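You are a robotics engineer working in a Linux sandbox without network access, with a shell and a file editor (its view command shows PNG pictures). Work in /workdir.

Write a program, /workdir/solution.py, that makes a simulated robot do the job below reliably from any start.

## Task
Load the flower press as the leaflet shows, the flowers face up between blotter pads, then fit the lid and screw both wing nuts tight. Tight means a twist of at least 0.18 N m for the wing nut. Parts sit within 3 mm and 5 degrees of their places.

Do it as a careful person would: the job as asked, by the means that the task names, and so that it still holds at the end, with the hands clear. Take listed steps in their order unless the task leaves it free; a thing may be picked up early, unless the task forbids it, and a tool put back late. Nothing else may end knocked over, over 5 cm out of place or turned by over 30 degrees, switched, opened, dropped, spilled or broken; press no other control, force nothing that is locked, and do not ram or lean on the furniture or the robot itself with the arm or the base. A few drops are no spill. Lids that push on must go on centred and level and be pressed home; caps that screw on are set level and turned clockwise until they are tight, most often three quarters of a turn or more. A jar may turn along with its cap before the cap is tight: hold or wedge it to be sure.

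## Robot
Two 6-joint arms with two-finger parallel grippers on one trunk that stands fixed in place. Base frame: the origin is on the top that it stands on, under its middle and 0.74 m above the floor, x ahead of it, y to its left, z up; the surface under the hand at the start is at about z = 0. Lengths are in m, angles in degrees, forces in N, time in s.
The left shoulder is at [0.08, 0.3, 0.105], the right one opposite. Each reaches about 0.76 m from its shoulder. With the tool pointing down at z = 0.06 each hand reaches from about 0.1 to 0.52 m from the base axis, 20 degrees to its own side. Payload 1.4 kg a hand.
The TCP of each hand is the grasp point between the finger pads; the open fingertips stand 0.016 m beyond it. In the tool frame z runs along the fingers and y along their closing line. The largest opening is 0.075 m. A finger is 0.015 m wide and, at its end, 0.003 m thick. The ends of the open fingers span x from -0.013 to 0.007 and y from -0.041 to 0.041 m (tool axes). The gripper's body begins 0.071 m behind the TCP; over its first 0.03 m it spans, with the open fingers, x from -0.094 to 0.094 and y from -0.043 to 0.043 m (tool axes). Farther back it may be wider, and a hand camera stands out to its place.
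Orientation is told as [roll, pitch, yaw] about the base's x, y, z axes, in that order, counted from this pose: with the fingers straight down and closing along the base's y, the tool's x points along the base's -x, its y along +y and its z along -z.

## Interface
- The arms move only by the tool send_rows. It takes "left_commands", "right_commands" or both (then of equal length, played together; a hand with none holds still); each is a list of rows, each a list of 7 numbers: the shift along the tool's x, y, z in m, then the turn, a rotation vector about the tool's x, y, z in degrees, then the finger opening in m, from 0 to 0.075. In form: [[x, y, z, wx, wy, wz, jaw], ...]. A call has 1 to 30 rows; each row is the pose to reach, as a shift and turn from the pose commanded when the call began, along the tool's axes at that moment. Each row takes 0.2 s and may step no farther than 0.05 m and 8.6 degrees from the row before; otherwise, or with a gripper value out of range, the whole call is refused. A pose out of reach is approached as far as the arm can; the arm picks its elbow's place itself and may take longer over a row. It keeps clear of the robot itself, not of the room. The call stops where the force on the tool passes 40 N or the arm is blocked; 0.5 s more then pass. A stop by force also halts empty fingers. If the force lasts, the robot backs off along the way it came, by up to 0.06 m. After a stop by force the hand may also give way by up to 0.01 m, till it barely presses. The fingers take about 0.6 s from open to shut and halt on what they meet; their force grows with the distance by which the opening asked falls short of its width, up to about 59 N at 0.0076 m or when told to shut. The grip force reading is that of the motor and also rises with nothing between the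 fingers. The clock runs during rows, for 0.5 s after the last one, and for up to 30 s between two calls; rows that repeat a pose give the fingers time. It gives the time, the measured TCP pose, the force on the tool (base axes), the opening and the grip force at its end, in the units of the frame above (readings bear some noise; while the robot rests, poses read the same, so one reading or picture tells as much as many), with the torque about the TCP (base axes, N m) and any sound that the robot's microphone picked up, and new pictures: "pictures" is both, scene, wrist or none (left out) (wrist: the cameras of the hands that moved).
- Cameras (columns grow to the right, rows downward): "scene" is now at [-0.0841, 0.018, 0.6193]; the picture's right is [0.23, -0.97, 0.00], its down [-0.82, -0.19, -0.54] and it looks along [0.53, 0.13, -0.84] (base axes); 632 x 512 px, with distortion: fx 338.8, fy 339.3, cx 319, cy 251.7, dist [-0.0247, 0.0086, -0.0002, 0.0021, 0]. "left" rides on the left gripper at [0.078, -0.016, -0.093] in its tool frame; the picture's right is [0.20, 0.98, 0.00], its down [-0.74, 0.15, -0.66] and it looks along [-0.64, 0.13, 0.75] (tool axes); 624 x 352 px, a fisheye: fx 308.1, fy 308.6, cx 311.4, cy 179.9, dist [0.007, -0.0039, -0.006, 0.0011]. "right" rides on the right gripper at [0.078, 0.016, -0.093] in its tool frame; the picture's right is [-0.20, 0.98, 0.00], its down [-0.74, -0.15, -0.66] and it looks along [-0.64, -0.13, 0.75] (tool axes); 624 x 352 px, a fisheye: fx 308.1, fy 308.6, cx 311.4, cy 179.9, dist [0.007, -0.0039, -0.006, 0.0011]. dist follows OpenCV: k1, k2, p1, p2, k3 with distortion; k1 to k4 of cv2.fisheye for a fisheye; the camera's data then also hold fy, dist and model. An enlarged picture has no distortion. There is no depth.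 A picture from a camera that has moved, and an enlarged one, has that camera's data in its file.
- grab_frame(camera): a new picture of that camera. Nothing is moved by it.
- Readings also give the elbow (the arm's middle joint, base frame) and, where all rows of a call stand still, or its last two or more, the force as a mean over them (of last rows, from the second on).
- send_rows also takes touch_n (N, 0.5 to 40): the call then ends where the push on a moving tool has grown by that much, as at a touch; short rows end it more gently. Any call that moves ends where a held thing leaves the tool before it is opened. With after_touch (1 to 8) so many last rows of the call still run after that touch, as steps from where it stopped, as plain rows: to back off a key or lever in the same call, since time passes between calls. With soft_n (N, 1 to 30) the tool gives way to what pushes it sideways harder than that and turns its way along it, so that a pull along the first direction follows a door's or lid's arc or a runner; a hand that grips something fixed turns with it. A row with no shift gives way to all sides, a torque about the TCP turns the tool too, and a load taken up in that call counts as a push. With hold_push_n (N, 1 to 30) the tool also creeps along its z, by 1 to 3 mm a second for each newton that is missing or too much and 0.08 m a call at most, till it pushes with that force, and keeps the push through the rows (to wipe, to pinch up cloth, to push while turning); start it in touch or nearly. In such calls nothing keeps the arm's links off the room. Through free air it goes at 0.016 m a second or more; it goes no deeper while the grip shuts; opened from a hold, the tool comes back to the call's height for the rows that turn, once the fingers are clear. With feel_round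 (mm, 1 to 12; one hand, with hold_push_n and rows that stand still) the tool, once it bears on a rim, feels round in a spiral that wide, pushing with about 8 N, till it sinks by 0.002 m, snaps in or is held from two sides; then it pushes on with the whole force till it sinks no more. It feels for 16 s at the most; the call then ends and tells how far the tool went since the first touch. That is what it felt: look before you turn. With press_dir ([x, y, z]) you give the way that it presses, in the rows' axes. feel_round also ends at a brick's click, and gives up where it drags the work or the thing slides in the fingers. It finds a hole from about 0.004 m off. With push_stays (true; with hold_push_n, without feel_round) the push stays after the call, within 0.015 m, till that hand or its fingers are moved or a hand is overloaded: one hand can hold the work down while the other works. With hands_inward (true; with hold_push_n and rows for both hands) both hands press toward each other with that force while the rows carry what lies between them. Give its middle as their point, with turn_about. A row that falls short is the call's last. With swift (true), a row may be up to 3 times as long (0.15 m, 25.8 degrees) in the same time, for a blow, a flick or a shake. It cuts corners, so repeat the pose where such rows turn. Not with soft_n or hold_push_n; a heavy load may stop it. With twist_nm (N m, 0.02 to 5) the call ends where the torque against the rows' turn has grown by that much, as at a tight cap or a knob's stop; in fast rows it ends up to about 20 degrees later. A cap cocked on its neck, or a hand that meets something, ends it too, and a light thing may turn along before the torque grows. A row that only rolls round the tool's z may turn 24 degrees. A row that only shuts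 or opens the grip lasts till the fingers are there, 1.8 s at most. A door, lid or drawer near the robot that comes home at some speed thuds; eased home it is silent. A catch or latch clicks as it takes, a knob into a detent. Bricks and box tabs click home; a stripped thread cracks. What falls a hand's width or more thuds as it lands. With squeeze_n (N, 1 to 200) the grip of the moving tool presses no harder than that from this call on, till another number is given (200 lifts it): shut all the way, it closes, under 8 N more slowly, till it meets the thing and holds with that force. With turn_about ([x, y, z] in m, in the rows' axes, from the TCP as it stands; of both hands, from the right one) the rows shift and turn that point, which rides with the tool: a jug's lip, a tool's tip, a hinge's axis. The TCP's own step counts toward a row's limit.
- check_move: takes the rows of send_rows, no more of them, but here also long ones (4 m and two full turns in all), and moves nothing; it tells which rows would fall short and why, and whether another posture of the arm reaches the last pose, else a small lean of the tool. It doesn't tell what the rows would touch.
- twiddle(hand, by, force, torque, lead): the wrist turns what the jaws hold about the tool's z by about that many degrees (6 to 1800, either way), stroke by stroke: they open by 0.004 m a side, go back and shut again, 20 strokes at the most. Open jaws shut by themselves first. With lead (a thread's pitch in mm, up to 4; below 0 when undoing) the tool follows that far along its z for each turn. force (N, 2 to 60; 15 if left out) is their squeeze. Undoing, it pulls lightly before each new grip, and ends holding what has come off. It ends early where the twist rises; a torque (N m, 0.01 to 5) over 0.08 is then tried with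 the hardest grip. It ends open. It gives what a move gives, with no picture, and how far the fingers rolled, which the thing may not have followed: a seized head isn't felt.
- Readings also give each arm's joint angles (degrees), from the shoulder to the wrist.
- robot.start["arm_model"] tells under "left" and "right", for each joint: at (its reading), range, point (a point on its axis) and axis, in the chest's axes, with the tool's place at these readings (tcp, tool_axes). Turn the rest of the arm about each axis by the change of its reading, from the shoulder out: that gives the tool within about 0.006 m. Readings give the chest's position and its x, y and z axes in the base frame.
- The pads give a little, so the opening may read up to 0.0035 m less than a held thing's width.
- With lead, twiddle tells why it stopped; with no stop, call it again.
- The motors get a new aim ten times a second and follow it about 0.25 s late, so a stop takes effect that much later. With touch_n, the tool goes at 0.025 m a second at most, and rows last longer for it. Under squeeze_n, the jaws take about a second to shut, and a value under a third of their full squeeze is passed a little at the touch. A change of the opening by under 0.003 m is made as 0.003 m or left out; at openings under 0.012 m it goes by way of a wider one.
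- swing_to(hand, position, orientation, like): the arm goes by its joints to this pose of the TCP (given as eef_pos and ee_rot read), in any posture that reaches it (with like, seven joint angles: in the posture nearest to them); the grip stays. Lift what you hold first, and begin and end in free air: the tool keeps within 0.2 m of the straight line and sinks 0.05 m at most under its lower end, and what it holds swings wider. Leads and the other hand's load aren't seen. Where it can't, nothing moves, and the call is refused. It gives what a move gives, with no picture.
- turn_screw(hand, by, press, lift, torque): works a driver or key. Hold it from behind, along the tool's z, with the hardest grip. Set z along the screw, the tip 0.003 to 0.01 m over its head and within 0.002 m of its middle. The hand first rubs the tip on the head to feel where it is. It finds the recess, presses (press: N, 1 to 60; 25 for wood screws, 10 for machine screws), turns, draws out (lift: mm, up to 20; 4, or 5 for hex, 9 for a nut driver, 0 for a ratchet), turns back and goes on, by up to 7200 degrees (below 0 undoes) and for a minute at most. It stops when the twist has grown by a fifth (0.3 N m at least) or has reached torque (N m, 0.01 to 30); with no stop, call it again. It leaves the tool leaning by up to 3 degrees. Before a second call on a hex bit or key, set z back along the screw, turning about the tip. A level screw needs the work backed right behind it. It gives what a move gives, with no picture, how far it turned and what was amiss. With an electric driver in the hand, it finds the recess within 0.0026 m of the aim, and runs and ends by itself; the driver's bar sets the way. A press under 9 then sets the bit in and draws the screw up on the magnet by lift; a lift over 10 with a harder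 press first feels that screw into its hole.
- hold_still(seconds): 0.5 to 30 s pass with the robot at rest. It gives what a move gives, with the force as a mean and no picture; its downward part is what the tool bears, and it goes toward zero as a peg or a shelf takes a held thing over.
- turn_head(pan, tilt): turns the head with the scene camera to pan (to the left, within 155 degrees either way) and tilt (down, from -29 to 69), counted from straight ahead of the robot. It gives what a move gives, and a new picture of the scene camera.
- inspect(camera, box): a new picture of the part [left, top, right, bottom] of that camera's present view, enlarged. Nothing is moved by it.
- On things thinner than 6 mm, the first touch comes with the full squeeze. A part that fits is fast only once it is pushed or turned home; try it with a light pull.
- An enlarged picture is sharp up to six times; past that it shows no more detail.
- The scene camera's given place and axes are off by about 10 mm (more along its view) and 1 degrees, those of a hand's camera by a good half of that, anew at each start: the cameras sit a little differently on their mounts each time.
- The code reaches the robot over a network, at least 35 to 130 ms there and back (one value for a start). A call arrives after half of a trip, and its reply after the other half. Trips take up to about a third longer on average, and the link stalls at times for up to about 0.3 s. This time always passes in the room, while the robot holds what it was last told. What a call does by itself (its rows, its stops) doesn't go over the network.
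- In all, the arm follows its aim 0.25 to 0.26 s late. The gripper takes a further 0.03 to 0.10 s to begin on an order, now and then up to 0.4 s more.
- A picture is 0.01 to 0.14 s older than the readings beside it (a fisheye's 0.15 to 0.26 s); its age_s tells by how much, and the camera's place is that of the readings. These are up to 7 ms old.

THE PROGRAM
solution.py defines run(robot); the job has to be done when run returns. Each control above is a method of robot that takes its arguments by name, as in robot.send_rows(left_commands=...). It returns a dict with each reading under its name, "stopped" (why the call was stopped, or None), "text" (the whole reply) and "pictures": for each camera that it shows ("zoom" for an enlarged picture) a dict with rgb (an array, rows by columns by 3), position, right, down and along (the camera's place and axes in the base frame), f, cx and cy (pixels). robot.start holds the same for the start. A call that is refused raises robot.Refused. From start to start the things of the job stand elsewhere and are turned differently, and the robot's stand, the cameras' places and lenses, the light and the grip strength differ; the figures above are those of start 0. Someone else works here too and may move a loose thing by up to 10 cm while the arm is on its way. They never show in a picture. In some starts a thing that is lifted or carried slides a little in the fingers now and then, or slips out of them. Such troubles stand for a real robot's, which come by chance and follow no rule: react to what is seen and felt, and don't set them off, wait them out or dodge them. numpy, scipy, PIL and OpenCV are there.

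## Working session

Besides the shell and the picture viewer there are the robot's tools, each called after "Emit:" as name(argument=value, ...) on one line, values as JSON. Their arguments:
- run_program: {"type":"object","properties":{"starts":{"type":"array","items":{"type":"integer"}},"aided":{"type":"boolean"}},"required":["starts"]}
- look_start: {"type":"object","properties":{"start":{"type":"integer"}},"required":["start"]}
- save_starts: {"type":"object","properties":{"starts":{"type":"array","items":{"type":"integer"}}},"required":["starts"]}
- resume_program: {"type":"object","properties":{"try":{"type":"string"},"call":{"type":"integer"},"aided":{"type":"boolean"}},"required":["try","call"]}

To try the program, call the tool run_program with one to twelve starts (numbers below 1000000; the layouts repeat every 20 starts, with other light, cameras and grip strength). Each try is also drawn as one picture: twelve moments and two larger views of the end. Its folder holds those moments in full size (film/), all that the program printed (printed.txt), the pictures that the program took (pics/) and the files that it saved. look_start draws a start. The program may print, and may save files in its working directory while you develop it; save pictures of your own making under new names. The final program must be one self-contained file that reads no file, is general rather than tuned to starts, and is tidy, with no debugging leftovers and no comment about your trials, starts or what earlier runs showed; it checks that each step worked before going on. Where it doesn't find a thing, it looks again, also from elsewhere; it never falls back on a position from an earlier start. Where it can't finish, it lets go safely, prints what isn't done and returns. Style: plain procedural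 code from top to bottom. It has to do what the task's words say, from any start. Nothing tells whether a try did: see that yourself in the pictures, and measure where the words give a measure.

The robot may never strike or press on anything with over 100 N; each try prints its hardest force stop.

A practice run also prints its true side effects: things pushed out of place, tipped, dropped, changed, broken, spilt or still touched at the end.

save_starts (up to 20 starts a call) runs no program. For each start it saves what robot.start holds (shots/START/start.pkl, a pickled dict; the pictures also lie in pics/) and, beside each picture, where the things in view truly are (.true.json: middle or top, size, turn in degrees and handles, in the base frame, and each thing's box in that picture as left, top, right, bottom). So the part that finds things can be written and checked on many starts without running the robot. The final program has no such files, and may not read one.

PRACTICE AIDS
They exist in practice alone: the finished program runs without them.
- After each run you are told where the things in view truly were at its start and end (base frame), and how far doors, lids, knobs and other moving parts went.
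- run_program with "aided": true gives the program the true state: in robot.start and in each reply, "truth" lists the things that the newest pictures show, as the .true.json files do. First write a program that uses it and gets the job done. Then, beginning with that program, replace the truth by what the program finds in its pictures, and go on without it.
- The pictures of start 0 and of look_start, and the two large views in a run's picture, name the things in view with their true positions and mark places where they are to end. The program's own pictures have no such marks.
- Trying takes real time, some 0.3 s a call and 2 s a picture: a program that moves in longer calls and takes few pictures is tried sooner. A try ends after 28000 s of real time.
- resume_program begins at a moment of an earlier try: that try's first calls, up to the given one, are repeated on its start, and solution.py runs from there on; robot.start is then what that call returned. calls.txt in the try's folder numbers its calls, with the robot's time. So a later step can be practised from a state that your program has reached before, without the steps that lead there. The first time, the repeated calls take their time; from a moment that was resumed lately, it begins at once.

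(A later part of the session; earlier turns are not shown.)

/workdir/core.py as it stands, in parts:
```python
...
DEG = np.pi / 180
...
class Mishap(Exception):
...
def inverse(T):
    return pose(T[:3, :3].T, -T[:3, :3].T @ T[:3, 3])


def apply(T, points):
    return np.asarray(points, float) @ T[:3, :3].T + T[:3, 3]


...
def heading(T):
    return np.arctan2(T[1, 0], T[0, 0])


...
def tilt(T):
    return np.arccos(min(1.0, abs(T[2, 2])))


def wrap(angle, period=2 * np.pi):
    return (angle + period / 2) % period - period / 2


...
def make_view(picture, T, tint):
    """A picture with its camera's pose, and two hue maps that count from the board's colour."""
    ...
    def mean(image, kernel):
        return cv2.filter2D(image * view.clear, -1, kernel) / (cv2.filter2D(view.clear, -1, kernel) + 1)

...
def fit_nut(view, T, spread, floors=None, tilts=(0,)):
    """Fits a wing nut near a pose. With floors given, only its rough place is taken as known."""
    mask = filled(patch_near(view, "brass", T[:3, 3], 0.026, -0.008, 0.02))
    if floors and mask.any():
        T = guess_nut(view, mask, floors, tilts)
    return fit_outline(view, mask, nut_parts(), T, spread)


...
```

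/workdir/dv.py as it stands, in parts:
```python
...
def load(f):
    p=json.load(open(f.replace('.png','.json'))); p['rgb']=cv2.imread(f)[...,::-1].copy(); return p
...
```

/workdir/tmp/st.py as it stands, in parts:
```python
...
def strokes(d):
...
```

```bash
cd /workdir; cat > tmp/fo8.py <<'E'
import pickle,sys,glob,numpy as np
d='runs/'+sys.argv[1]; a,b_=int(sys.argv[2]),int(sys.argv[3])
L=pickle.load(open(d+'/log.pkl','rb')); last=None
for e in L:
    if not a<=e[0]<=b_: continue
    t=e[3].get('truth') if isinstance(e[3],dict) else None
    if not t: continue
    t=t['things'] if isinstance(t,dict) else t
    f=lambda n:' '.join('%d,%d,%d'%tuple((np.array(x['centre'])*1000).round()) +('/%d'%x['tilt'] if x.get('tilt') else '') for x in sorted([x for x in t if n in x['name']],key=lambda x:(round(x['centre'][2]*100),x['centre'][1])))
    s='B '+f('base')+' P '+f('pad')+' L '+f('lid')+' F '+f('daisy')+' N '+f('nut')
    r=e[3]
    print(e[0],e[1][:4],len(e[2].get('left_commands',[])),'t%.1f'%r['time'] if 'time' in r else '',s if s!=last else '', r.get('left_contact_force',''),r.get('left_eef_pos',''))
    last=s
E
python3 tmp/fo8.py 040_start46 727 733;  python3 tmp/fo8.py 040_start46 741 746; python3 tmp/fo8.py 040_start41 664 670; python3 tmp/fo8.py 040_start50 657 681; python3 -c "import mujoco"
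```

```text
727 insp 0  B 367,143,52 P 367,143,27 367,142,42 368,143,57 368,143,72 L 368,143,81 F 382,96,64 367,142,64 353,188,64 N 342,222,96  
728 send 2 t1813.5 B 367,143,52 P 367,143,27 367,142,42 368,144,57 368,143,72 L 368,143,81 F 382,96,64 367,142,64 353,188,64 N 342,222,96 [1.7, -0.4, 0.3] [0.3927, 0.0648, 0.1064]
729 send 2 t1814.6  [0.3, 0.2, 10.5] [0.3919, 0.0649, 0.1051]
730 send 30 t1825.6 B 367,143,52 P 367,143,27 368,142,42 368,143,57 368,142,72 L 368,142,81 F 383,93,64 368,140,64 353,187,64 N 342,222,96 [-4.0, 3.6, 6.5] [0.394, 0.0679, 0.1049]
731 send 9 t1828.0 B 367,143,52 P 367,143,27 367,142,42 368,143,57 368,142,72 L 368,142,81 F 383,93,64 368,139,64 353,187,64 N 342,222,96 [-5.8, 2.8, -0.1] [0.3965, 0.0683, 0.1058]
732 send 2 t1829.4  [-3.1, 1.4, -1.4] [0.3964, 0.0683, 0.1062]
733 send 19 t1833.9  [-4.4, 3.6, -3.3] [0.395, 0.0692, 0.1436]
741 send 2 t1850.5 B 367,143,52 P 367,143,27 367,142,42 368,143,57 368,142,72 L 368,142,81 F 383,93,64 368,139,64 353,187,64 N 342,222,96 [-0.6, 0.8, 0.3] [0.3414, 0.2214, 0.1044]
742 send 2 t1851.6 B 367,143,52 P 367,143,27 367,142,42 368,143,57 368,142,72 L 368,142,81 F 383,93,64 369,139,64 353,187,64 N 342,222,96 [-0.7, 1.1, 11.0] [0.3411, 0.2213, 0.1036]
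743 send 30 t1862.2 B 367,143,52 P 367,143,27 367,142,42 368,142,57 368,142,72 L 368,142,81 F 383,92,65 369,138,64 353,187,64 N 342,222,95 [0.6, 0.4, 13.3] [0.3428, 0.2255, 0.1034]
744 send 9 t1864.6 B 367,143,52 P 367,143,27 367,142,42 368,142,57 368,141,72 L 368,141,81 F 383,92,65 368,138,64 352,187,64 N 342,222,95 [-1.6, -0.9, -0.6] [0.3443, 0.2266, 0.104]
745 send 2 t1866.0 B 367,143,52 P 367,143,27 367,142,42 368,142,57 368,142,72 L 368,141,81 F 383,92,65 368,138,64 352,187,64 N 342,222,95 [-2.9, 0.6, -1.6] [0.344, 0.2271, 0.1042]
746 send 18 t1870.4  [0.3, 0.7, -1.6] [0.3442, 0.2269, 0.1379]
664 insp 0  B 324,124,52 P 324,125,27 325,123,42 324,125,57 323,124,72 L 324,123,81 F 322,77,64 325,124,64 326,171,64 N 320,42,97  
665 send 2 t1687.7 B 324,125,52 P 324,125,27 325,124,42 324,125,57 323,125,72 L 324,123,81 F 322,77,64 325,125,64 326,172,64 N 320,42,97 [-0.9, 1.7, 0.4] [0.3286, 0.2052, 0.1061]
666 send 2 t1688.8  [0.1, 0.7, 10.9] [0.3284, 0.2057, 0.1049]
667 send 30 t1699.4 B 324,125,52 P 324,125,27 325,123,42 324,125,57 323,125,72 L 324,124,81 F 322,82,64 325,125,64 326,172,64 N 320,42,97 [-1.4, 2.3, 9.6] [0.3248, 0.2097, 0.1044]
668 send 9 t1701.8  [-4.2, 0.2, 0.0] [0.3266, 0.2111, 0.1053]
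669 send 2 t1703.2  [-2.6, 0.9, -2.1] [0.3268, 0.2111, 0.1055]
670 send 18 t1707.4  [2.1, 0.2, 0.7] [0.3291, 0.2092, 0.1405]
657 send 10 t1663.4 B 324,118,52 P 324,119,27 324,117,42 324,118,57 325,119,72/1 L 325,118,81/1 F 322,70,64 324,117,64 326,164,65 N 322,35,95 [-1.5, 1.3, -1.4] [0.3262, 0.2014, 0.1056]
658 insp 0    
659 send 2 t1664.8 B 324,118,52 P 325,119,27 324,117,42 325,118,57 325,119,72/1 L 325,118,81/1 F 323,70,64 324,117,64 327,164,65 N 322,35,95 [-1.0, 0.5, 0.8] [0.326, 0.2016, 0.1058]
660 send 30 t1674.3 B 324,118,52 P 325,119,27 324,117,42 324,118,57 325,119,72 L 325,118,81 F 322,70,64 324,117,64 327,165,64 N 322,35,95 [0.3, -0.6, -0.4] [0.3298, 0.2098, 0.1057]
661 send 2 t1675.5 B 324,118,52 P 325,119,27 324,117,42 324,118,57 325,119,72 L 325,118,81 F 322,70,64 324,117,64 325,165,64 N 322,35,95 [1.7, 0.2, 0.3] [0.33, 0.21, 0.1057]
662 send 18 t1679.8 B 324,118,52 P 325,119,27 324,117,42 324,118,57 325,119,72 L 325,118,81 F 322,70,64 324,117,64 324,165,64 N 322,35,95 [-1.0, 1.3, 0.4] [0.3281, 0.2103, 0.1436]
663 send 21 t1684.6  [-1.9, -0.5, -0.9] [0.3101, 0.1979, 0.1425]
664 insp 0    
665 send 16 t1688.7  [0.4, -0.9, -0.4] [0.3237, 0.0449, 0.127]
666 insp 0    
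667 send 5 t1690.5  [2.1, -1.4, 0.8] [0.3209, 0.0466, 0.1105]
668 send 23 t1695.8  [1.2, -1.1, -0.1] [0.3218, 0.042, 0.1079]
669 insp 0    
670 send 10 t1698.7  [-1.7, 2.5, -2.2] [0.3197, 0.0383, 0.1059]
671 insp 0    
672 send 2 t1700.3 B 324,118,52 P 324,119,27 324,118,42 324,118,57 325,119,72 L 325,119,81 F 321,70,64 324,117,64 323,165,64 N 321,35,95 [-2.9, 3.9, -0.8] [0.3197, 0.0384, 0.106]
673 send 29 t1702.8 B 324,118,52 P 324,119,27 324,118,42 324,118,57 324,119,72 L 325,119,81 F 321,70,64 324,118,64 320,165,64 N 321,35,95 [-0.7, 0.1, -0.5] [0.3178, 0.041, 0.1059]
674 send 2 t1704.2 B 324,118,52 P 324,119,27 324,118,42 324,118,57 324,119,72 L 325,119,81 F 321,70,64 324,118,64 319,165,64 N 321,35,95 [-0.2, 0.5, -0.6] [0.3179, 0.0406, 0.1059]
675 swin 0 t1705.1 B 324,118,52 P 324,119,27 324,118,42 324,118,57 324,119,72 L 325,119,81 F 320,70,64 324,118,64 318,165,64 N 321,35,95 [1.3, -0.7, 0.2] [0.3183, 0.041, 0.1059]
676 send 10 t1707.7  [-0.7, 1.4, -1.4] [0.3194, 0.0421, 0.1052]
677 insp 0    
678 send 2 t1709.4 B 324,119,52 P 324,120,27 324,118,42 324,119,57 324,120,72 L 325,119,81 F 320,71,64 324,118,64 318,166,64 N 320,36,95 [1.3, -1.0, 0.5] [0.3198, 0.042, 0.1053]
679 send 2 t1710.5 B 323,119,52 P 324,120,27 324,118,42 324,119,57 324,120,71 L 325,119,80 F 320,71,64 324,118,64 318,166,64 N 320,36,95 [2.5, -2.6, 12.9] [0.3198, 0.0423, 0.1044]
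680 send 30 t1721.5 B 324,118,52 P 324,120,27 324,118,42 324,119,57 324,120,71/1 L 325,119,80/1 F 320,70,64 324,118,64 318,166,64 N 320,36,94 [-3.6, 4.7, 9.2] [0.3254, 0.0468, 0.1042]
681 send 4 t1723.0 B 323,118,52 P 324,120,27 324,118,42 324,119,57 324,120,71/1 L 325,119,80/1 F 320,70,64 324,118,64 318,166,64 N 320,36,94 [-4.4, 4.1, 0.6] [0.3265, 0.046, 0.1051]
```

```bash
cd /workdir; grep -v glide runs/040_start50/dbg.txt | awk -F'[][ ]' '$2>=380 && $2<=500' | cut -c1-150 | head -90; sed -n 1,200p src/45_small.py
```

```text
[380 1019s] first [ 0.05  0.21  0.19 -0.42  0.72  0.05]
[381 1020s] held lid 0.92 154 1 [ 0.06 -0.11 -0.2  -0.09 -0.09 -0.04]
[382 1025s] down [ 0.28  0.01 -0.07 -0.28  0.88  0.1 ]
[386 1032s] press 1.00 58 [-1.02 -0.83  0.19 -0.04  0.01 -0.26]
[386 1032s] on top lid 0.99 140 [0.76 0.29 0.13 0.06 0.29 0.11]
[386 1032s] CHECKPOINT lid63
[388 1036s] press 1.00 58 [ 0.71  0.36  0.1  -0.08  0.01  0.21]
[388 1036s] lid 0.99 [0.74 0.52 0.38 0.   0.13 0.12] slope -0.01
[388 1036s] SCREW 1 89.1
[392 1044s] nut 0.95 1.00 [ 1.65  2.49 -0.95  0.13  0.69 69.88] [222.65 171.49   7.05] yaw 70
[392 1044s] nut 0.93 0.97 [-0.44 -0.74 -0.08 -0.15  0.16 -0.04] [222.22 170.75   7.92] yaw 70
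[395 1051s] nut 0.96 1.00 [-1.52 -3.03 -0.59  0.69 -0.29 70.21] [223.7  172.72   7.41] yaw 70
[395 1051s] nut 0.96 1.00 [ 0.11  0.38 -0.04  0.1   0.05  0.13] [223.8  173.1    7.96] yaw 70
[395 1051s] grip left cost 0.1 lean 12
[397 1056s] width 0.0137
[400 1067s] nut 0.96 1.00 [-0.26  0.31 -0.39  0.63  1.3   0.9 ] [334.24  40.8  118.3 ] yaw -153
[400 1067s] bolt 0.97 28 [-1.6  -0.88  0.  ]
[404 1081s] sunk [ 0.14  0.24 -2.16] aim [ 0. -0.  0.] [0.3, -0.5, 0.3]
[405 1082s]    seen 0.97 [ 0.31  0.41 -2.33]
[406 1111s] turned True 160 z 93.7 0.0137 [-0.9, 2.6, -2.6] [-0.05, -0.08, -0.03] [334.9   38.55  94.6 ]
[408 1114s]    miss [  1.27   0.14   1.58   1.44   0.34 158.38] turn 68
[411 1121s] nut 0.96 1.00 [-3.93 -1.24 -0.24 -0.12  0.19 -0.93] [331.56  37.28  92.98] yaw 46
[411 1121s]    miss [4.01 0.91 0.28 0.09 0.07 1.09] turn 68
[413 1124s] nut 0.96 1.00 [-1.   -0.68 -0.21 -0.18  0.14 -0.24] [330.56  36.6   93.01] yaw 46
[413 1124s]    miss [1.17 0.47 1.02 0.38 0.06 0.3 ] turn 68
[414 1128s] width 0.0125
[415 1160s] turned True 158 z 93.2 0.0125 [0.6, -1.1, 0.4] [0.04, -0.04, 0.04] [333.18  36.65  97.47]
[416 1163s]    miss [  1.98   2.06   1.58   0.58   0.65 179.68] turn 89
[419 1171s] nut 0.96 1.00 [ -4.12  -2.74  -0.31   0.33   0.24 179.79] [330.61  35.5   92.47] yaw 68
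[419 1171s]    miss [3.21 3.29 0.19 0.03 0.08 0.05] turn 89
[421 1174s] nut 0.95 1.00 [ 0.54  0.47 -0.35 -0.2   0.22  0.22] [331.15  35.98  92.43] yaw 68
[421 1174s]    miss [0.02 0.31 0.14 0.16 0.08 0.05] turn 90
[422 1178s] width 0.0125
[423 1206s] turned True 180 z 92.8 0.0125 [-1.0, 0.2, 0.9] [0.06, -0.05, 0.05] [334.9   41.04  95.8 ]
[424 1208s]    miss [  0.42   1.51   0.48   1.3    0.59 179.92] turn 89
[427 1215s] nut 0.96 1.00 [ -3.38  -4.56  -0.24   0.28   0.25 179.99] [331.85  36.8   92.05] yaw 69
[427 1215s]    miss [3.21 4.68 0.57 0.05 0.03 0.09] turn 90
[429 1218s] nut 0.96 1.00 [-0.6  -0.9  -0.32 -0.21  0.16  0.02] [331.25  35.91  91.97] yaw 69
[429 1218s]    miss [0.3  0.37 0.96 0.09 0.12 0.2 ] turn 90
[430 1221s] width 0.0125
[431 1229s] !! call 431 send_rows stopped in row 6 (left hand): the force on the tool passed its limit at 40 N (the readings are from after the stop);
[431 1229s] turned False 180 z 92.3 0.0023 [-2.9, 3.0, -3.1] [0.01, 0.01, -0.04] [332.09  37.17 100.27]
[433 1232s]    miss [0.5  0.13 5.05 0.33 0.53 0.2 ] turn 66
[435 1235s] nut 0.96 1.00 [ -1.41  -1.62  -0.18   0.     0.12 -20.12] [329.69  35.11  92.04] yaw 25
[435 1235s]    miss [ 0.91  1.03  0.98  0.17  0.27 24.74] turn 91
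[437 1238s] nut 0.96 1.00 [ 1.04 -0.57 -0.22 -0.24  0.24 -0.68] [330.73  34.55  92.01] yaw 24
[437 1238s]    miss [0.74 0.12 1.03 0.01 0.25 0.84] turn 91
[438 1242s] width 0.0023
[438 1242s] MISHAP the nut was not gripped
[442 1251s] press 1.00 57 [-0.04 -2.24  0.13 -0.03 -0.02 -0.08]
[444 1255s] nut 0.97 1.00 [-2.79  1.35 -0.05  0.03 -0.21 47.01] [330.96  37.88  92.17] yaw 47
[445 1256s]    miss [ 0.01  0.3   5.87  0.    0.06 68.31] turn 68
[447 1261s] nut 0.96 1.00 [ 0.23 -2.3  -0.15 -0.18  0.1   0.12] [331.19  35.58  92.07] yaw 47
[447 1261s]    miss [0.93 2.86 0.12 0.13 0.01 0.06] turn 69
[449 1264s] nut 0.96 1.00 [-0.14 -0.12 -0.17 -0.14  0.11 -0.15] [331.05  35.46  92.05] yaw 47
[449 1264s]    miss [1.07 0.2  1.17 0.14 0.11 0.12] turn 69
[450 1267s] width 0.0125
[451 1286s] turned True 159 z 92.2 0.0125 [1.6, -3.0, 2.0] [0.12, 0.0, 0.05] [334.22  35.65  95.94]
[452 1289s]    miss [  2.01   1.93   1.95   1.43   0.21 179.89] turn 89
[455 1297s] nut 0.96 1.00 [  -4.12   -3.24   -0.18   -0.31   -0.1  -179.28] [331.48  33.77  91.6 ] yaw 69
[455 1297s]    miss [3.63 3.11 1.97 0.16 0.19 0.74] turn 91
[457 1300s] nut 0.96 1.00 [ 0.13 -0.07 -0.27 -0.16  0.08 -0.05] [331.61  33.7   91.52] yaw 69
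[457 1300s]    miss [0.51 0.11 0.45 0.01 0.01 0.15] turn 91
[458 1303s] width 0.0129
[459 1332s] turned True 181 z 91.8 0.0129 [1.0, 0.2, 0.0] [0.07, 0.01, 0.03] [333.55  38.21  94.1 ]
[460 1334s]    miss [  1.03   1.19   0.54   1.36   0.33 179.85] turn 89
[463 1341s] nut 0.97 1.00 [ -4.56  -6.01  -0.13   0.3    0.09 179.78] [329.65  32.85  91.15] yaw 68
[463 1341s]    miss [3.78 5.53 0.44 0.17 0.05 0.02] turn 90
[465 1345s] nut 0.97 1.00 [ 0.21  0.3  -0.22 -0.15  0.15 -0.08] [329.86  33.15  91.06] yaw 68
[465 1345s]    miss [0.65 0.44 0.47 0.03 0.21 0.02] turn 90
[466 1348s] width 0.0129
[467 1390s] turned True 180 z 91.3 0.0129 [-1.3, 1.3, 0.2] [0.06, -0.05, 0.05] [335.21  38.8   93.51]
[468 1392s]    miss [  1.43   0.84   0.43   1.01   0.3  179.97] turn 89
[471 1400s] nut 0.97 1.00 [ -5.92  -6.26  -0.14   0.33   0.03 179.07] [329.68  32.9   90.64] yaw 67
[471 1400s]    miss [5.75 5.48 0.42 0.03 0.16 1.11] turn 89
[473 1403s] nut 0.97 1.00 [ 0.27 -0.01 -0.15 -0.01  0.11  0.18] [329.95  32.89  90.63] yaw 67
[473 1403s]    miss [0.25 0.62 0.62 0.11 0.1  0.06] turn 89
[474 1406s] width 0.0129
[475 1445s] turned True 179 z 90.8 0.0129 [0.2, 0.3, 0.1] [0.09, -0.04, 0.05] [332.01  38.34  93.06]
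[476 1448s]    miss [  1.12   1.36   0.49   1.14   0.08 179.93] turn 89
[479 1456s] nut 0.97 1.00 [ -4.55  -6.39  -0.02   0.23  -0.17 179.41] [328.27  32.74  90.26] yaw 67
[479 1456s]    miss [5.25 6.38 0.24 0.18 0.02 0.84] turn 90
[481 1459s] nut 0.98 1.00 [ 0.39  0.44 -0.01  0.08  0.15  0.29] [328.66  33.17  90.27] yaw 68
[481 1459s]    miss [0.15 0.21 0.16 0.03 0.21 0.33] turn 90
[482 1463s] width 0.0129
[483 1516s] turned True 180 z 90.3 0.0129 [-0.8, 2.2, 0.4] [0.02, -0.05, 0.0] [333.43  37.51  91.95]
[484 1519s]    miss [  1.13   0.58   0.01   0.99   0.33 179.64] turn 89
[487 1527s] nut 0.97 1.00 [ -5.81  -5.13  -0.01   0.3   -0.12 178.7 ] [328.03  32.78  89.78] yaw 67
[487 1527s]    miss [4.15 5.43 2.46 0.38 0.63 1.06] turn 89
[489 1531s] nut 0.97 1.00 [ 0.42  0.47 -0.08  0.05  0.17  0.26] [328.45  33.24  89.7 ] yaw 67
# ---------------------------------------------------------------- flowers and nuts in pictures

def ring(radius, z, count=48):
    angle = np.arange(count) * 2 * np.pi / count
    return np.c_[radius * np.cos(angle), radius * np.sin(angle), np.full(count, z)]


def flower_cloud(rings=FLOWER_RINGS):
    """A flower's petals, or its upturned back, as a convex cloud of points from the middle of its underside."""
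    return np.vstack([ring(radius, z) for radius, z in rings])


def nut_parts():
    """A nut's hub and wings as convex clouds of points, from the middle of its underside."""
    corners = np.array(WING)
    outline = np.vstack([np.linspace(a, b, 4, endpoint=False) for a, b in zip(corners, np.roll(corners, -1, 0))])
    wings = [np.array([(side * x, y, z) for x, z in outline for y in (-WING_HALF, WING_HALF)]) for side in (-1, 1)]
    return [np.vstack([ring(HUB_R, 0), ring(HUB_R, HUB_H)])] + wings


def signed_distance(mask):
    """Pixels from the mask's edge, below zero inside."""
    mask = mask.astype(np.uint8)
    inside, outside = (cv2.distanceTransform(m, cv2.DIST_L2, cv2.DIST_MASK_PRECISE) for m in (mask, 1 - mask))
    return cv2.GaussianBlur(np.where(mask, 0.5 - inside, outside - 0.5).astype(np.float32), (0, 0), 1)


def grown(mask, pixels):
    """The mask grown by a round margin; shrunk if that is below zero."""
    if pixels < 0:
        return ~grown(~mask, -pixels)
    return cv2.distanceTransform((~mask).astype(np.uint8), cv2.DIST_L2, cv2.DIST_MASK_PRECISE) <= pixels


def pixels_per_mm(view, place):
    return 0.001 * view.lens["f"] / np.linalg.norm(place - view.T[:3, 3])


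def covered(view, parts, T):
    """The pixels that a shape covers."""
    mask = np.zeros(view.clear.shape, np.uint8)
    for part in parts:
        hull = cv2.convexHull((project(view, apply(T, part)) * 16).astype(np.int32))
        cv2.fillConvexPoly(mask, hull, 1, shift=4)
    return mask > 0


def silhouette(view, parts, T):
    """The points of a shape that lie on its outline and are in plain view."""
    pixels = [project(view, apply(T, part)) for part in parts]
    hulls = [cv2.convexHull(p.astype(np.float32)) for p in pixels]
    points, pixels = np.vstack(parts), np.vstack(pixels)
    depth = np.max([[cv2.pointPolygonTest(hull, (float(u), float(v)), True) for u, v in pixels] for hull in hulls], 0)
    return points[(depth < 0.05) & (sample(view.clear, pixels[:, None])[:, 0] > 0.99)]


def fit_outline(view, mask, parts, T, spread, anchor=None):
    """Fits a shape's pose to a mask; an anchor is a point of the shape and the pixel where it shows."""
    per_mm = pixels_per_mm(view, T[:3, 3])
    distance, spread, x = signed_distance(mask) / per_mm, np.asarray(spread, float), np.zeros(6)

    def beyond(x, points):
        pixels = project(view, apply(nudged(T, x * spread), points))
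        return map_coordinates(distance, pixels.T[::-1], order=1, mode="nearest")

    def misses(x, points, scale):
        miss = beyond(x, points) / scale
        extra = [] if anchor is None else (project(view, apply(nudged(T, x * spread), anchor[0])) - anchor[1]) / per_mm
        return np.r_[0.7 * miss / (1 + miss ** 2) ** 0.4, 4 * np.array(extra), x]

    for scale in (2.0, 1.0, 0.5, 0.35):
        points = silhouette(view, parts, nudged(T, x * spread))
        if len(points) < 10:
            return Bag(T=T, cover=0.0, snug=0.0)
        x = least_squares(misses, x, args=(points, scale), method="lm", xtol=1e-3).x
    shape = covered(view, parts, nudged(T, x * spread)) & (view.clear > 0)
    return Bag(T=nudged(T, x * spread), cover=(shape & mask).sum() / max(1, shape.sum()),
               snug=np.mean(np.abs(beyond(x, points)) < 0.8))


def patch_near(view, kind, place, radius, low, high):
    """The patch of a colour that lies in an upright cylinder, without threads and specks."""
    region = covered(view, [np.vstack([ring(radius, low), ring(radius, high)])], pose(p=place))
    mask = (likeness(view, kind) > 0.5) & region & (view.clear > 0)
    if kind in LAYERS:
        mask |= (likeness(view, "green") > 0.5) & region & (view.clear > 0)
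    thread = 0.35 * pixels_per_mm(view, place)
    mask = grown(grown(mask, -thread), thread) & mask
    count, labels = cv2.connectedComponents(mask.astype(np.uint8))
    core = covered(view, [ring(0.55 * radius, (low + high) / 2)], pose(p=place))
    inner = np.bincount(labels[core & mask], minlength=count)
    return (inner > 0.1 * inner.max())[labels]


def filled(mask):
    """The mask without its holes."""
    contours = cv2.findContours(mask.astype(np.uint8), cv2.RETR_EXTERNAL, cv2.CHAIN_APPROX_SIMPLE)[0]
    return cv2.drawContours(np.zeros(mask.shape, np.uint8), contours, -1, 1, -1) > 0


def find_heart(view, colour, T, squash, mask):
    """The pixel at the middle of a flower's heart, a smooth disc of another hue; None if it does not show."""
    per_mm, middle = pixels_per_mm(view, T[:3, 3]), project(view, apply(T, HEART_Z * UP))
    half = int(9 * per_mm)
    light = np.log(cv2.GaussianBlur(view.light, (0, 0), max(0.8, 0.2 * per_mm)))
    rough = np.minimum(np.hypot(*np.gradient(light)) * per_mm, 0.3)
    hue = view.red - 0.3 * view.yellow if colour == "yellow" else 0.3 * view.yellow

    def disc(scale):
        kernel = np.zeros((2 * half + 1,) * 2, np.uint8)
        outline = project(view, apply(T, ring(scale * HEART_R, HEART_Z) @ squash)) - middle + half
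        return cv2.fillConvexPoly(kernel, (16 * outline).astype(np.int32), 1, shift=4).astype(np.float32)

    def mean(image, kernel):
        return cv2.filter2D(image * view.clear, -1, kernel) / (cv2.filter2D(view.clear, -1, kernel) + 1)

    inner, rim, outer = disc(0.8), disc(1.2) - disc(0.9), disc(1.5) - disc(1.05)
    score = mean(rough, rim) - 2 * mean(rough, inner) + mean(hue, disc(1.0)) - mean(hue, outer)
    score *= covered(view, [ring(0.011, HEART_Z)], T) & grown(mask, -4 * per_mm)
    shown = cv2.filter2D(view.clear, -1, disc(1.0) / disc(1.0).sum())
    row, column = np.unravel_index((score * (shown > 0.3)).argmax(), score.shape)
    return np.array([column, row], float) if score[row, column] > 0.07 and shown[row, column] > 0.85 else None


def fit_flower(view, colour, T, spread, squash=np.eye(3)):
    """Fits a flower by the tips of its petals and by its heart, or by its green back if it lies face down."""
    per_mm = pixels_per_mm(view, T[:3, 3])
    mask = patch_near(view, colour, T[:3, 3], FLOWER_R + 0.008, -0.004, 0.009)
    if mask.sum() < 150 * per_mm ** 2:
        return Bag(T=T, cover=0.0, snug=0.0, face_down=False, anchored=False)
    back = filled(grown(grown(mask & (likeness(view, "green") > 0.5), -per_mm), per_mm))
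    if back.sum() > 100 * per_mm ** 2:
        middle = ground_point(view, np.argwhere(back).mean(0)[::-1], T[2, 3] + FLOWER_H) - FLOWER_H * UP
        fit = fit_outline(view, back, [flower_cloud(BACK_RINGS) @ squash], pose(T[:3, :3], middle), spread)
        return Bag(**vars(fit), face_down=True, anchored=False)
    mask = filled(grown(grown(mask, 8 * per_mm), -8 * per_mm))
    heart = find_heart(view, colour, T, squash, mask)
    anchor = None if heart is None else (HEART_Z * UP, heart)
    fit = fit_outline(view, mask, [flower_cloud() @ squash], T, spread, anchor)
    return Bag(**vars(fit), face_down=False, anchored=heart is not None)


def guess_nut(view, mask, floors, tilts):
    """The pose, on one of these floors and with one of these tilts, in which a nut best fills the mask."""
    parts, pixel, guesses = nut_parts(), np.argwhere(mask).mean(0)[::-1], []
    for tipped in tilts:
        for yaw in np.arange(0, 360 if tipped else 180, 10) * DEG:
            R = spin(yaw * UP) @ spin([tipped, 0, 0])
            middle, lowest = R @ (0.007 * UP), (np.vstack(parts) @ R.T)[:, 2].min()
            guesses += [pose(R, ground_point(view, pixel, z - lowest + middle[2]) - middle) for z in floors]
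    return min(guesses, key=lambda T: (covered(view, parts, T) & (view.clear > 0) ^ mask).sum())


def fit_nut(view, T, spread, floors=None, tilts=(0,)):
    """Fits a wing nut near a pose. With floors given, only its rough place is taken as known."""
    mask = filled(patch_near(view, "brass", T[:3, 3], 0.026, -0.008, 0.02))
    if floors and mask.any():
        T = guess_nut(view, mask, floors, tilts)
    return fit_outline(view, mask, nut_parts(), T, spread)


def ground_point(view, pixel, z):
    """The point at this height that shows at a pixel of an enlarged picture."""
    lens = view.lens
    ray = view.T[:3, :3] @ ((pixel[0] - lens["cx"]) / lens["f"], (pixel[1] - lens["cy"]) / lens["f"], 1)
    return view.T[:3, 3] + ray * (z - view.T[2, 3]) / ray[2]


def spots(view, kind, centre, half, z, radius, least):
    """Places where a round patch of a colour and size stands out, the plainest first."""
    cell = 0.002
    grid = ground_grid(centre, half[0] + 0.04, half[1] + 0.04, z, cell)
    pixels = project(view, grid)
    image = likeness(view, kind)
    if kind in LAYERS:
        image = np.maximum(image, filled(image > 0.5).astype(np.float32))
    evidence = sample(image * view.clear, pixels)
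    if kind == "brass":
        evidence[grown(cv2.blur(evidence, (31, 31)) > 0.7, 22)] = 0
    reach_ = np.linalg.norm(ground_grid((0, 0), 0.036, 0.036, 0, cell), axis=-1)
    inside, around = reach_ < radius, (reach_ > radius + 0.005) & (reach_ < radius + 0.012)
    score = cv2.filter2D(evidence, -1, (inside / inside.sum() - 1.2 * around / around.sum()).astype(np.float32))
    score[(np.abs(grid[..., :2] - centre[:2]) > half).any(-1)] = 0
    places = []
    while score.max() > least:
        at = np.unravel_index(score.argmax(), score.shape)
        places.append(Bag(p=grid[at], score=float(score[at])))
        score[np.linalg.norm(grid - grid[at], axis=-1) < 0.03] = 0
    return places
```

```bash
cd /workdir; sed -n 1,40p dv.py; cat src/30_cam.py | sed -n 1,140p; nproc; ls runs/035_start20/views | wc -l; ls runs/034_start13/ 
```

```text
import sys; sys.path.insert(0,'/workdir')
import core
from core import *
import json, pickle, glob, time, copy
np.set_printoptions(suppress=True,linewidth=170,precision=4)
def load(f):
    p=json.load(open(f.replace('.png','.json'))); p['rgb']=cv2.imread(f)[...,::-1].copy(); return p
def wr(f,im): cv2.imwrite(f,np.ascontiguousarray(np.clip(im,0,255).astype(np.uint8)[...,::-1]))
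def canvas(view,sc=1,mask=True):
    im=(view.rgb-4).copy()
    if mask: im[...,2]+=50*(1-view.clear)
    im=np.clip(im,0,255).astype(np.uint8)
    return cv2.resize(im,None,fx=sc,fy=sc,interpolation=cv2.INTER_CUBIC) if sc!=1 else im
def dots(im,view,pts,col=(0,255,0),sc=1,r=0):
    for a in project(view,np.asarray(pts).reshape(-1,3)): cv2.circle(im,tuple(int(v) for v in np.round((a+.5)*sc-.5)),r,col,-1)
def drawslab(im,view,kind,T,col=(0,255,0),sc=1,**o):
    dots(im,view,outline_points(view,placed(T,slab_edges(kind,apply(inverse(T),view.T[:3,3]),**o)))[0],col,sc,1 if sc>1 else 0)
def tile(ims,cols):
    H=max(i.shape[0] for i in ims); W=max(i.shape[1] for i in ims); ims=[np.pad(i,((0,H-i.shape[0]),(0,W-i.shape[1]),(0,0))) for i in ims]
    while len(ims)%cols: ims.append(ims[0]*0)
    return np.vstack([np.hstack(ims[k:k+cols]) for k in range(0,len(ims),cols)])
# ---------------------------------------------------------------- pictures

def camera_pose(picture):
    return pose(squared([picture["right"], picture["down"], picture["along"]]), picture["position"])


def project(view, points):
    """The pixels at which points of the base frame show."""
    lens = view.lens
    x, y, z = np.moveaxis((np.asarray(points, float) - view.T[:3, 3]) @ view.T[:3, :3], -1, 0)
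    if lens.get("model") == "fisheye":
        radius = np.hypot(x, y) + 1e-12
        angle = np.minimum(np.arctan2(radius, z), 1.5)
        scale = angle * np.polyval([*lens["dist"][::-1], 1], angle ** 2) / radius
        u, v = x * scale, y * scale
    else:
        u, v = x / np.maximum(z, 1e-3), y / np.maximum(z, 1e-3)
        if "dist" in lens:
            k1, k2, p1, p2, k3 = lens["dist"]
            r2 = np.minimum(u * u + v * v, 4)
            scale = 1 + r2 * (k1 + r2 * (k2 + r2 * k3))
            u, v = (u * scale + 2 * p1 * u * v + p2 * (r2 + 2 * u * u),
                    v * scale + p1 * (r2 + 2 * v * v) + 2 * p2 * u * v)
    return np.stack([lens["cx"] + lens["f"] * u, lens["cy"] + lens.get("fy", lens["f"]) * v], -1).clip(-3e3, 3e3)


def sample(image, pixels, outside=0.0):
    grid = pixels.reshape(len(pixels), -1, 2).astype(np.float32)
    values = cv2.remap(image, grid[..., 0], grid[..., 1], cv2.INTER_LINEAR,
                       borderMode=cv2.BORDER_CONSTANT, borderValue=(outside,) * 4)
    return values.reshape(pixels.shape[:-1] + image.shape[2:])


def lens_of(picture):
    return {"size": np.shape(picture["rgb"])[:2], **{k: v for k, v in picture.items() if k != "rgb"}}


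def make_view(picture, T, tint):
    """A picture with its camera's pose, and two hue maps that count from the board's colour."""
    rgb = np.asarray(picture["rgb"], np.float32) + 4
    log = np.log(rgb)
    tint = (0, 0) if tint is None else tint
    view = Bag(lens=lens_of(picture), T=T, rgb=rgb,
               red=log[..., 0] - log[..., 1] - np.float32(tint[0]),
               yellow=log[..., 1] - log[..., 2] - np.float32(tint[1]),
               light=rgb.mean(2), clear=np.ones(rgb.shape[:2], np.float32))
    view.clear[:3] = view.clear[-3:] = view.clear[:, :3] = view.clear[:, -3:] = 0
    return view


def hide(view, corners, margin=3):
    """Marks the part of the picture that a convex body covers."""
    corners = np.asarray(corners)
    share = np.linspace(0, 1, 5)[:, None, None, None]
    points = (corners[:, None] * share + corners[None] * (1 - share)).reshape(-1, 3)
    hull = cv2.convexHull(project(view, points).round().astype(np.int32))
    view.clear = view.clear.copy()
    cv2.fillConvexPoly(view.clear, hull, 0)
    cv2.polylines(view.clear, [hull], True, 0, 2 * margin + 1)


def finger_parts(width):
    """Convex pieces of both fingers, in the tool's frame."""
    rings = np.array([(16, -5.2, 5.5, 0, 3.2), (-3, -20, 5.5, 0, 6), (-24, -34.5, 6.5, 1, 12),
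                      (-47.5, -45.5, 7, 3, 22), (-77.5, -25, 9, 6, 29)]) / 1000
    return [np.array([(x, side * (width / 2 + y), z) for z, back, front, inner, outer in rings[k:k + 2]
                      for x in (back, front) for y in (inner, outer)]) for side in (-1, 1) for k in range(4)]


def hand_view(arm, points=None):
    """What the hand's camera sees now; enlarged round the points if there are any."""
    camera = tool(arm) @ arm.eye
    if points is not None:
        picture = job.robot.inspect(camera=arm.name, box=zoom_box(arm.lens, camera, points))["pictures"]["zoom"]
    else:
        picture = (arm.reply.get("pictures") or job.robot.grab_frame(camera=arm.name)["pictures"])[arm.name]
    view = make_view(picture, camera, arm.tint)
    for part in finger_parts(arm.width):
        hide(view, apply(tool(arm), part), 2 + round(picture["f"] / 300) if arm.tips else 18)
    return view


def zoom_box(lens, camera, points):
    pixels = project(Bag(lens=lens, T=camera), points)
    height, width = lens["size"]
    low, high = pixels.min(0).clip(0, [width - 20, height - 20]), pixels.max(0).clip(20, [width, height])
    return [int(low[0]), int(low[1]), int(high[0]), int(high[1])]


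def scene_view(points):
    """An enlarged picture from the scene camera that takes in these points."""
    camera = nudged(job.scene_given, job.scene_errors)
    picture = job.robot.inspect(camera="scene", box=zoom_box(job.scene_lens, camera, points))["pictures"]["zoom"]
    view = make_view(picture, camera, job.scene_tint)
    for arm in job.arms:
        T, places, _ = chain(arm, posture(arm))
        spine = [arm.points[0] * [1, 1, 0], *places[1:5], T[:3, 3] - 0.06 * T[:3, 2]]
        for a, b in zip(spine, spine[1:]):
            hide(view, np.vstack([box_corners(0.03, 0.03, -0.03, 0.03) + end for end in (a, b)]))
        for part in finger_parts(arm.width) + [box_corners(0.1, 0.045, -0.11, -0.07)]:
            hide(view, apply(T, part))
    return view


def box_corners(half_x, half_y, low, high):
    return np.array([(x, y, z) for x in (-half_x, half_x) for y in (-half_y, half_y) for z in (low, high)])


def ground_grid(centre, half_x, half_y, z, cell):
    xs, ys = np.arange(-half_x, half_x + 1e-9, cell), np.arange(-half_y, half_y + 1e-9, cell)
    return np.stack(np.broadcast_arrays(centre[0] + xs[:, None], centre[1] + ys[None], z), -1)


def ramp(values, low, high):
    return np.clip((values - low) / (high - low), 0, 1).astype(np.float32)


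def likeness(view, kind):
    """From 0 to 1, how much each pixel has the colour of this kind of thing."""
    red, yellow = (cv2.GaussianBlur(channel, (0, 0), 0.8) for channel in (view.red, view.yellow))
    if kind == "pad":
        return ramp(red + 0.5 * yellow, -0.09, -0.19) * ramp(yellow, -0.6, -0.45)
    if kind in ("base", "lid"):
        return ramp(red, 0.07, 0.15) * ramp(yellow, -0.15, -0.02) * ramp(yellow - red, 0.4, 0.2)
    if kind == "board":
        return ramp(np.abs(red), 0.08, 0.04) * ramp(np.abs(yellow), 0.14, 0.08)
    if kind == "green":
        return ramp(red, -0.19, -0.3) * ramp(yellow, -0.2, -0.05)
    if kind == "brass":
        return ramp(yellow - 0.5 * red, 0.15, 0.35)
    rosy = ramp(red - 0.45 * yellow, 0.16, 0.3) * ramp(yellow, -0.12, -0.28)
    if kind == "purple":
        return rosy * ramp(red + 0.4 * yellow, 0.07, 0.01)
    if kind == "pink":
        return rosy * ramp(red + 0.4 * yellow, 0.01, 0.07)
    return ramp(yellow - red, 0.18, 0.42)


2
180
calls.txt
ck_cal.pkl
ck_lid63.pkl
ck_nut_474.pkl
ck_nut_592.pkl
ck_nut_611.pkl
ck_nut_627.pkl
ck_nut_652.pkl
ck_nut_676.pkl
ck_pad21.pkl
ck_pad36.pkl
ck_pad51.pkl
ck_pad6.pkl
ck_pink_313.pkl
ck_purple_203.pkl
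ck_yellow_126.pkl
dbg.txt
film
film.png
lags.pkl
log.pkl
pics
printed.txt
solution.py
views
```

```bash
cd /workdir; cat tmp/rv.py | head -20; cat > tmp/nz.py <<'E'
import sys; sys.path.insert(0,'/workdir'); sys.path.insert(0,'/workdir/tmp')
from dv import *
import re, st
def lv(f):
    d,kw=pickle.load(open(f,'rb')); v=make_view({**d['lens'],'rgb':d['rgb']},d['T'],d['tint']); v.clear=d['clear'].astype(np.float32); return v,kw
def one(d):
    ck=sorted(glob.glob(d+'/ck_lid*.pkl'))
    if not ck: return None
    J=pickle.load(open(ck[0],'rb'))[1]; out=[]
    for f in sorted(glob.glob(d+'/views/*_nut.pkl')):
        v,kw=lv(f); T0,T=kw['T0'],kw['T']
        if not(0.08<T0[2,3]<0.1) or tilt(T0)>1e-6: continue
        side=int(np.sign(apply(inverse(J['press']),T[:3,3])[0]))
        fit=fit_nut(v,T,(0.004,0.004,0.003,0.3*DEG,0.3*DEG,15*DEG))
        cam=v.T[:3,3]-T[:3,3]; az=np.arctan2(-cam[1],-cam[0])
        out.append((int(f.split('/')[-1][:4]),side,T0[2,3]*1000,(T[2,3]-T0[2,3])*1000,(fit.T[2,3]-T0[2,3])*1000,fit.cover,fit.snug,cam[2]*1000,az/DEG,wrap(heading(fit.T)-az,np.pi)/DEG))
    R=st.strokes(d)
    return d,np.array(out),[{k:r[k] for k in r if k!='r'} for r in R]
if __name__=='__main__':
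    from multiprocessing import Pool
    ds=[d for a in sys.argv[1:] for d in sorted(glob.glob('runs/%s*'%a))]
    res=[r for r in Pool(2).map(one,ds,1) if r]
    pickle.dump(res,open('tmp/nz.pkl','wb'))
E
time OMP_NUM_THREADS=1 OPENBLAS_NUM_THREADS=1 python3 tmp/nz.py 040 035 034
```

```text
import sys; sys.path.insert(0,"/workdir")
from devrun import *
run=sys.argv[1]; ims=[]
for c in sys.argv[2:]:
    g=sorted(glob.glob('runs/%s/views/%04d_*.pkl'%(run,int(c))))[0]
    v,kw=getview(g); im=canvas(v,mask=False); s=400/max(im.shape[:2]); im=cv2.resize(im,None,fx=s,fy=s,interpolation=cv2.INTER_AREA)
    im=np.clip(im*1.25,0,255).astype(np.uint8); cv2.putText(im,c,(5,20),0,.6,(255,255,255),2); ims.append(im)
wr('tmp/a.png',tile(ims,4))
real	1m6.014s
user	1m50.396s
sys	0m6.352s
```

```bash
cd /workdir; cat > tmp/nz2.py <<'E'
import pickle,numpy as np
np.set_printoptions(precision=2,suppress=True,linewidth=200)
res=pickle.load(open('tmp/nz.pkl','rb')); rows=[]
for d,A,R in res:
    z={}; cs=[]
    top=R[0]['top']; base=[]
    for r in R:
        z[r['side']]=r['z']-(0.5 if r['free'][0]=='T' else 0.15)
        if len(z)==2 and r['after'] is not None: cs.append((r['after']-(z[1]-z[-1]),r['free'][0],r['after'],z[1],z[-1]))
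    good=[c[0] for c in cs[-5:-1]]
    const=np.median(good)
    sl=[c[2] for c in cs]; 
    far=A[A[:,7]>118]; near=A[A[:,7]<=118]
    f=lambda B,s:(np.median(B[B[:,1]==s,4]),B[B[:,1]==s,4].std())
    pre=[r['before'] for r in R if r['before'] is not None and r['z']>top+2]
    print(d[5:],'const %.2f'%const,'(%.2f)'%np.std(good),'base %.2f'%np.median(pre),'| far +%.2f(%.2f) -%.2f(%.2f)'%(*f(far,1),*f(far,-1)),'| near +%.2f(%.2f) -%.2f(%.2f)'%(*f(near,1),*f(near,-1)),'| end %.1f %.1f top %.1f'%(z[1],z[-1],top))
    rows.append((const,f(far,1)[0]-f(far,-1)[0],f(near,1)[0]-f(near,-1)[0],z[1],z[-1],f(near,1)[0],f(near,-1)[0],top,np.median(pre),f(far,1)[0],f(far,-1)[0]))
X=np.array(rows); X=X[[('034_start13' not in r[0]) for r in res]]
print('const sd',X[:,0].std(),'mean',X[:,0].mean(),'resid far',(X[:,0]-X[:,1]).mean(),(X[:,0]-X[:,1]).std(),'near',(X[:,0]-X[:,2]).mean(),(X[:,0]-X[:,2]).std())
for k in (3,4): print('end',X[:,k].mean(),X[:,k].std(),'corr near',(X[:,k]+X[:,k+2]).mean(),(X[:,k]+X[:,k+2]).std(),'far',(X[:,k]+X[:,k+6]).std(),'rel top',(X[:,k]+X[:,k+2]-X[:,7]).mean(),(X[:,k]+X[:,k+2]-X[:,7]).std())
E
python3 tmp/nz2.py
```

```text
040_start40 const 0.05 (0.06) base -0.20 | far +nan(nan) -nan(nan) | near +1.49(0.54) -1.67(0.42) | end 85.5 85.6 top 86.7
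040_start41 const -0.45 (0.10) base -0.21 | far +nan(nan) -nan(nan) | near +1.80(0.55) -1.59(0.49) | end 85.5 85.1 top 86.8
040_start42 const 0.18 (0.23) base 0.00 | far +nan(nan) -nan(nan) | near +0.91(0.43) -1.57(0.31) | end 85.4 85.3 top 86.2
040_start43 const -0.30 (0.13) base 0.02 | far +nan(nan) -nan(nan) | near +1.54(0.47) -1.95(0.35) | end 85.3 85.9 top 86.3
040_start45 const -0.12 (0.16) base -0.13 | far +nan(nan) -nan(nan) | near +1.19(0.46) -1.44(0.38) | end 85.3 85.0 top 86.8
040_start46 const 0.54 (0.10) base -0.14 | far +nan(nan) -nan(nan) | near +0.80(0.52) -0.87(0.28) | end 85.3 85.6 top 86.4
040_start47 const 0.09 (0.07) base -0.33 | far +2.04(0.11) -nan(nan) | near +1.27(0.38) -1.42(0.33) | end 84.6 84.8 top 86.2
040_start48 const -0.02 (0.10) base 0.76 | far +2.05(0.12) -2.29(0.18) | near +1.33(0.41) -1.99(0.37) | end 86.1 85.5 top 87.2
040_start49 const 0.64 (0.20) base 0.20 | far +nan(nan) -nan(nan) | near +1.60(0.48) -1.33(0.45) | end 85.3 85.0 top 87.0
040_start50 const -1.92 (0.10) base -0.02 | far +-0.09(0.05) -nan(nan) | near +-0.53(0.41) -1.35(0.29) | end 87.1 86.2 top 86.1
040_start51 const 0.01 (0.23) base -0.03 | far +nan(nan) -nan(nan) | near +2.11(0.46) -1.99(0.39) | end 85.8 85.3 top 87.2
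035_start20 const -0.18 (0.07) base -0.26 | far +2.49(0.00) -3.49(0.00) | near +1.26(0.44) -1.52(0.31) | end 85.9 86.2 top 87.0
035_start21 const -1.37 (0.11) base -0.34 | far +1.02(0.38) -1.78(0.14) | near +0.06(0.48) -1.45(0.50) | end 86.2 85.5 top 86.7
035_start22 const 0.05 (0.14) base 0.10 | far +2.07(0.57) -2.49(0.20) | near +1.13(0.34) -2.02(0.32) | end 84.6 85.3 top 86.7
035_start24 const -1.50 (0.18) base -0.19 | far +1.06(1.12) -2.49(0.19) | near +0.78(0.39) -2.21(0.51) | end 86.3 85.1 top 86.5
035_start25 const -0.97 (0.03) base -0.20 | far +0.09(0.00) -2.60(0.00) | near +1.13(0.50) -1.93(0.50) | end 85.6 84.9 top 86.4
035_start27 const 0.38 (0.21) base 0.22 | far +1.56(0.00) -2.76(0.00) | near +2.22(0.46) -2.74(0.39) | end 84.3 84.2 top 87.0
035_start28 const -1.66 (0.17) base 0.08 | far +0.63(0.42) -1.86(0.22) | near +0.18(0.34) -1.64(0.47) | end 86.8 85.4 top 86.4
035_start29 const 0.05 (0.13) base 0.19 | far +-0.16(0.00) -0.22(0.00) | near +1.38(0.57) -1.13(0.51) | end 85.5 84.9 top 86.2
035_start32 const -0.48 (0.07) base -0.25 | far +1.48(0.00) -2.13(0.00) | near +1.27(0.53) -1.70(0.47) | end 85.8 85.6 top 86.1
035_start33 const -1.35 (0.07) base -0.38 | far +-0.09(0.00) -2.12(0.00) | near +0.80(0.43) -2.10(0.50) | end 85.8 85.2 top 86.3
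035_start34 const 0.64 (0.14) base -0.25 | far +1.20(0.00) -2.23(0.00) | near +2.10(0.36) -1.87(0.41) | end 84.8 85.3 top 87.2
035_start37 const -0.53 (0.19) base -0.74 | far +1.97(0.22) -2.04(0.33) | near +1.60(0.44) -2.05(0.39) | end 85.4 85.8 top 86.4
034_start10 const -0.13 (0.10) base -0.05 | far +-0.09(0.00) -1.11(0.00) | near +0.42(0.35) -0.78(0.44) | end 85.1 85.6 top 86.0
034_start11 const -0.67 (0.05) base -0.20 | far +-0.04(0.00) -1.81(0.00) | near +0.98(0.49) -2.08(0.44) | end 85.6 85.9 top 87.3
034_start13 const -0.96 (0.28) base -0.12 | far +1.04(0.89) -1.75(0.26) | near +0.47(0.49) -1.98(0.26) | end 86.5 86.6 top 86.5
034_start15 const 0.39 (0.08) base -0.70 | far +1.58(0.00) -2.04(0.00) | near +1.68(0.42) -1.18(0.36) | end 85.3 85.8 top 86.4
034_start16 const -0.29 (0.11) base -0.85 | far +1.35(0.23) -2.51(0.62) | near +0.93(0.40) -1.70(0.44) | end 85.0 85.8 top 86.8
034_start18 const -1.02 (0.10) base -0.63 | far +2.50(0.50) -2.10(0.36) | near +1.30(0.36) -1.86(0.25) | end 85.1 85.3 top 86.7
034_start19 const -0.36 (0.20) base -0.01 | far +1.12(0.00) -1.20(0.00) | near +1.75(0.54) -2.10(0.30) | end 84.6 84.8 top 86.4
034_start3 const 0.55 (0.14) base -0.29 | far +2.16(0.31) -1.64(0.41) | near +1.14(0.33) -1.32(0.41) | end 85.0 85.6 top 86.9
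034_start6 const -0.10 (0.22) base -0.56 | far +1.11(0.00) -2.64(0.00) | near +0.94(0.43) -0.73(0.30) | end 85.8 86.2 top 86.1
034_start7 const -0.00 (0.24) base -0.29 | far +2.29(0.70) -2.22(0.20) | near +1.93(0.43) -2.34(0.53) | end 85.4 85.2 top 86.1
const sd 0.6756603938173671 mean -0.30796874999999985 resid far nan nan near 0.16481093699732158 0.38897909703615763
end 85.51249999999999 0.5993486047368429 corr near 86.71588571467407 0.5106753551754113 far nan rel top 0.14247270526378797 0.541150511974689
end 85.446875 0.4426372491950947 corr near 87.12304040167137 0.48394081877505696 far nan rel top 0.5496273922611108 0.5362458587701876
numpy/_core/fromnumeric.py:3860: RuntimeWarning: Mean of empty slice.
  return _methods._mean(a, axis=axis, dtype=dtype,
numpy/_core/_methods.py:144: RuntimeWarning: invalid value encountered in scalar divide
  ret = ret.dtype.type(ret / rcount)
numpy/_core/_methods.py:222: RuntimeWarning: Degrees of freedom <= 0 for slice
  ret = _var(a, axis=axis, dtype=dtype, out=out, ddof=ddof,
numpy/_core/_methods.py:180: RuntimeWarning: invalid value encountered in divide
  arrmean = um.true_divide(arrmean, div, out=arrmean,
numpy/_core/_methods.py:214: RuntimeWarning: invalid value encountered in scalar divide
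  ret = ret.dtype.type(ret / rcount)
```

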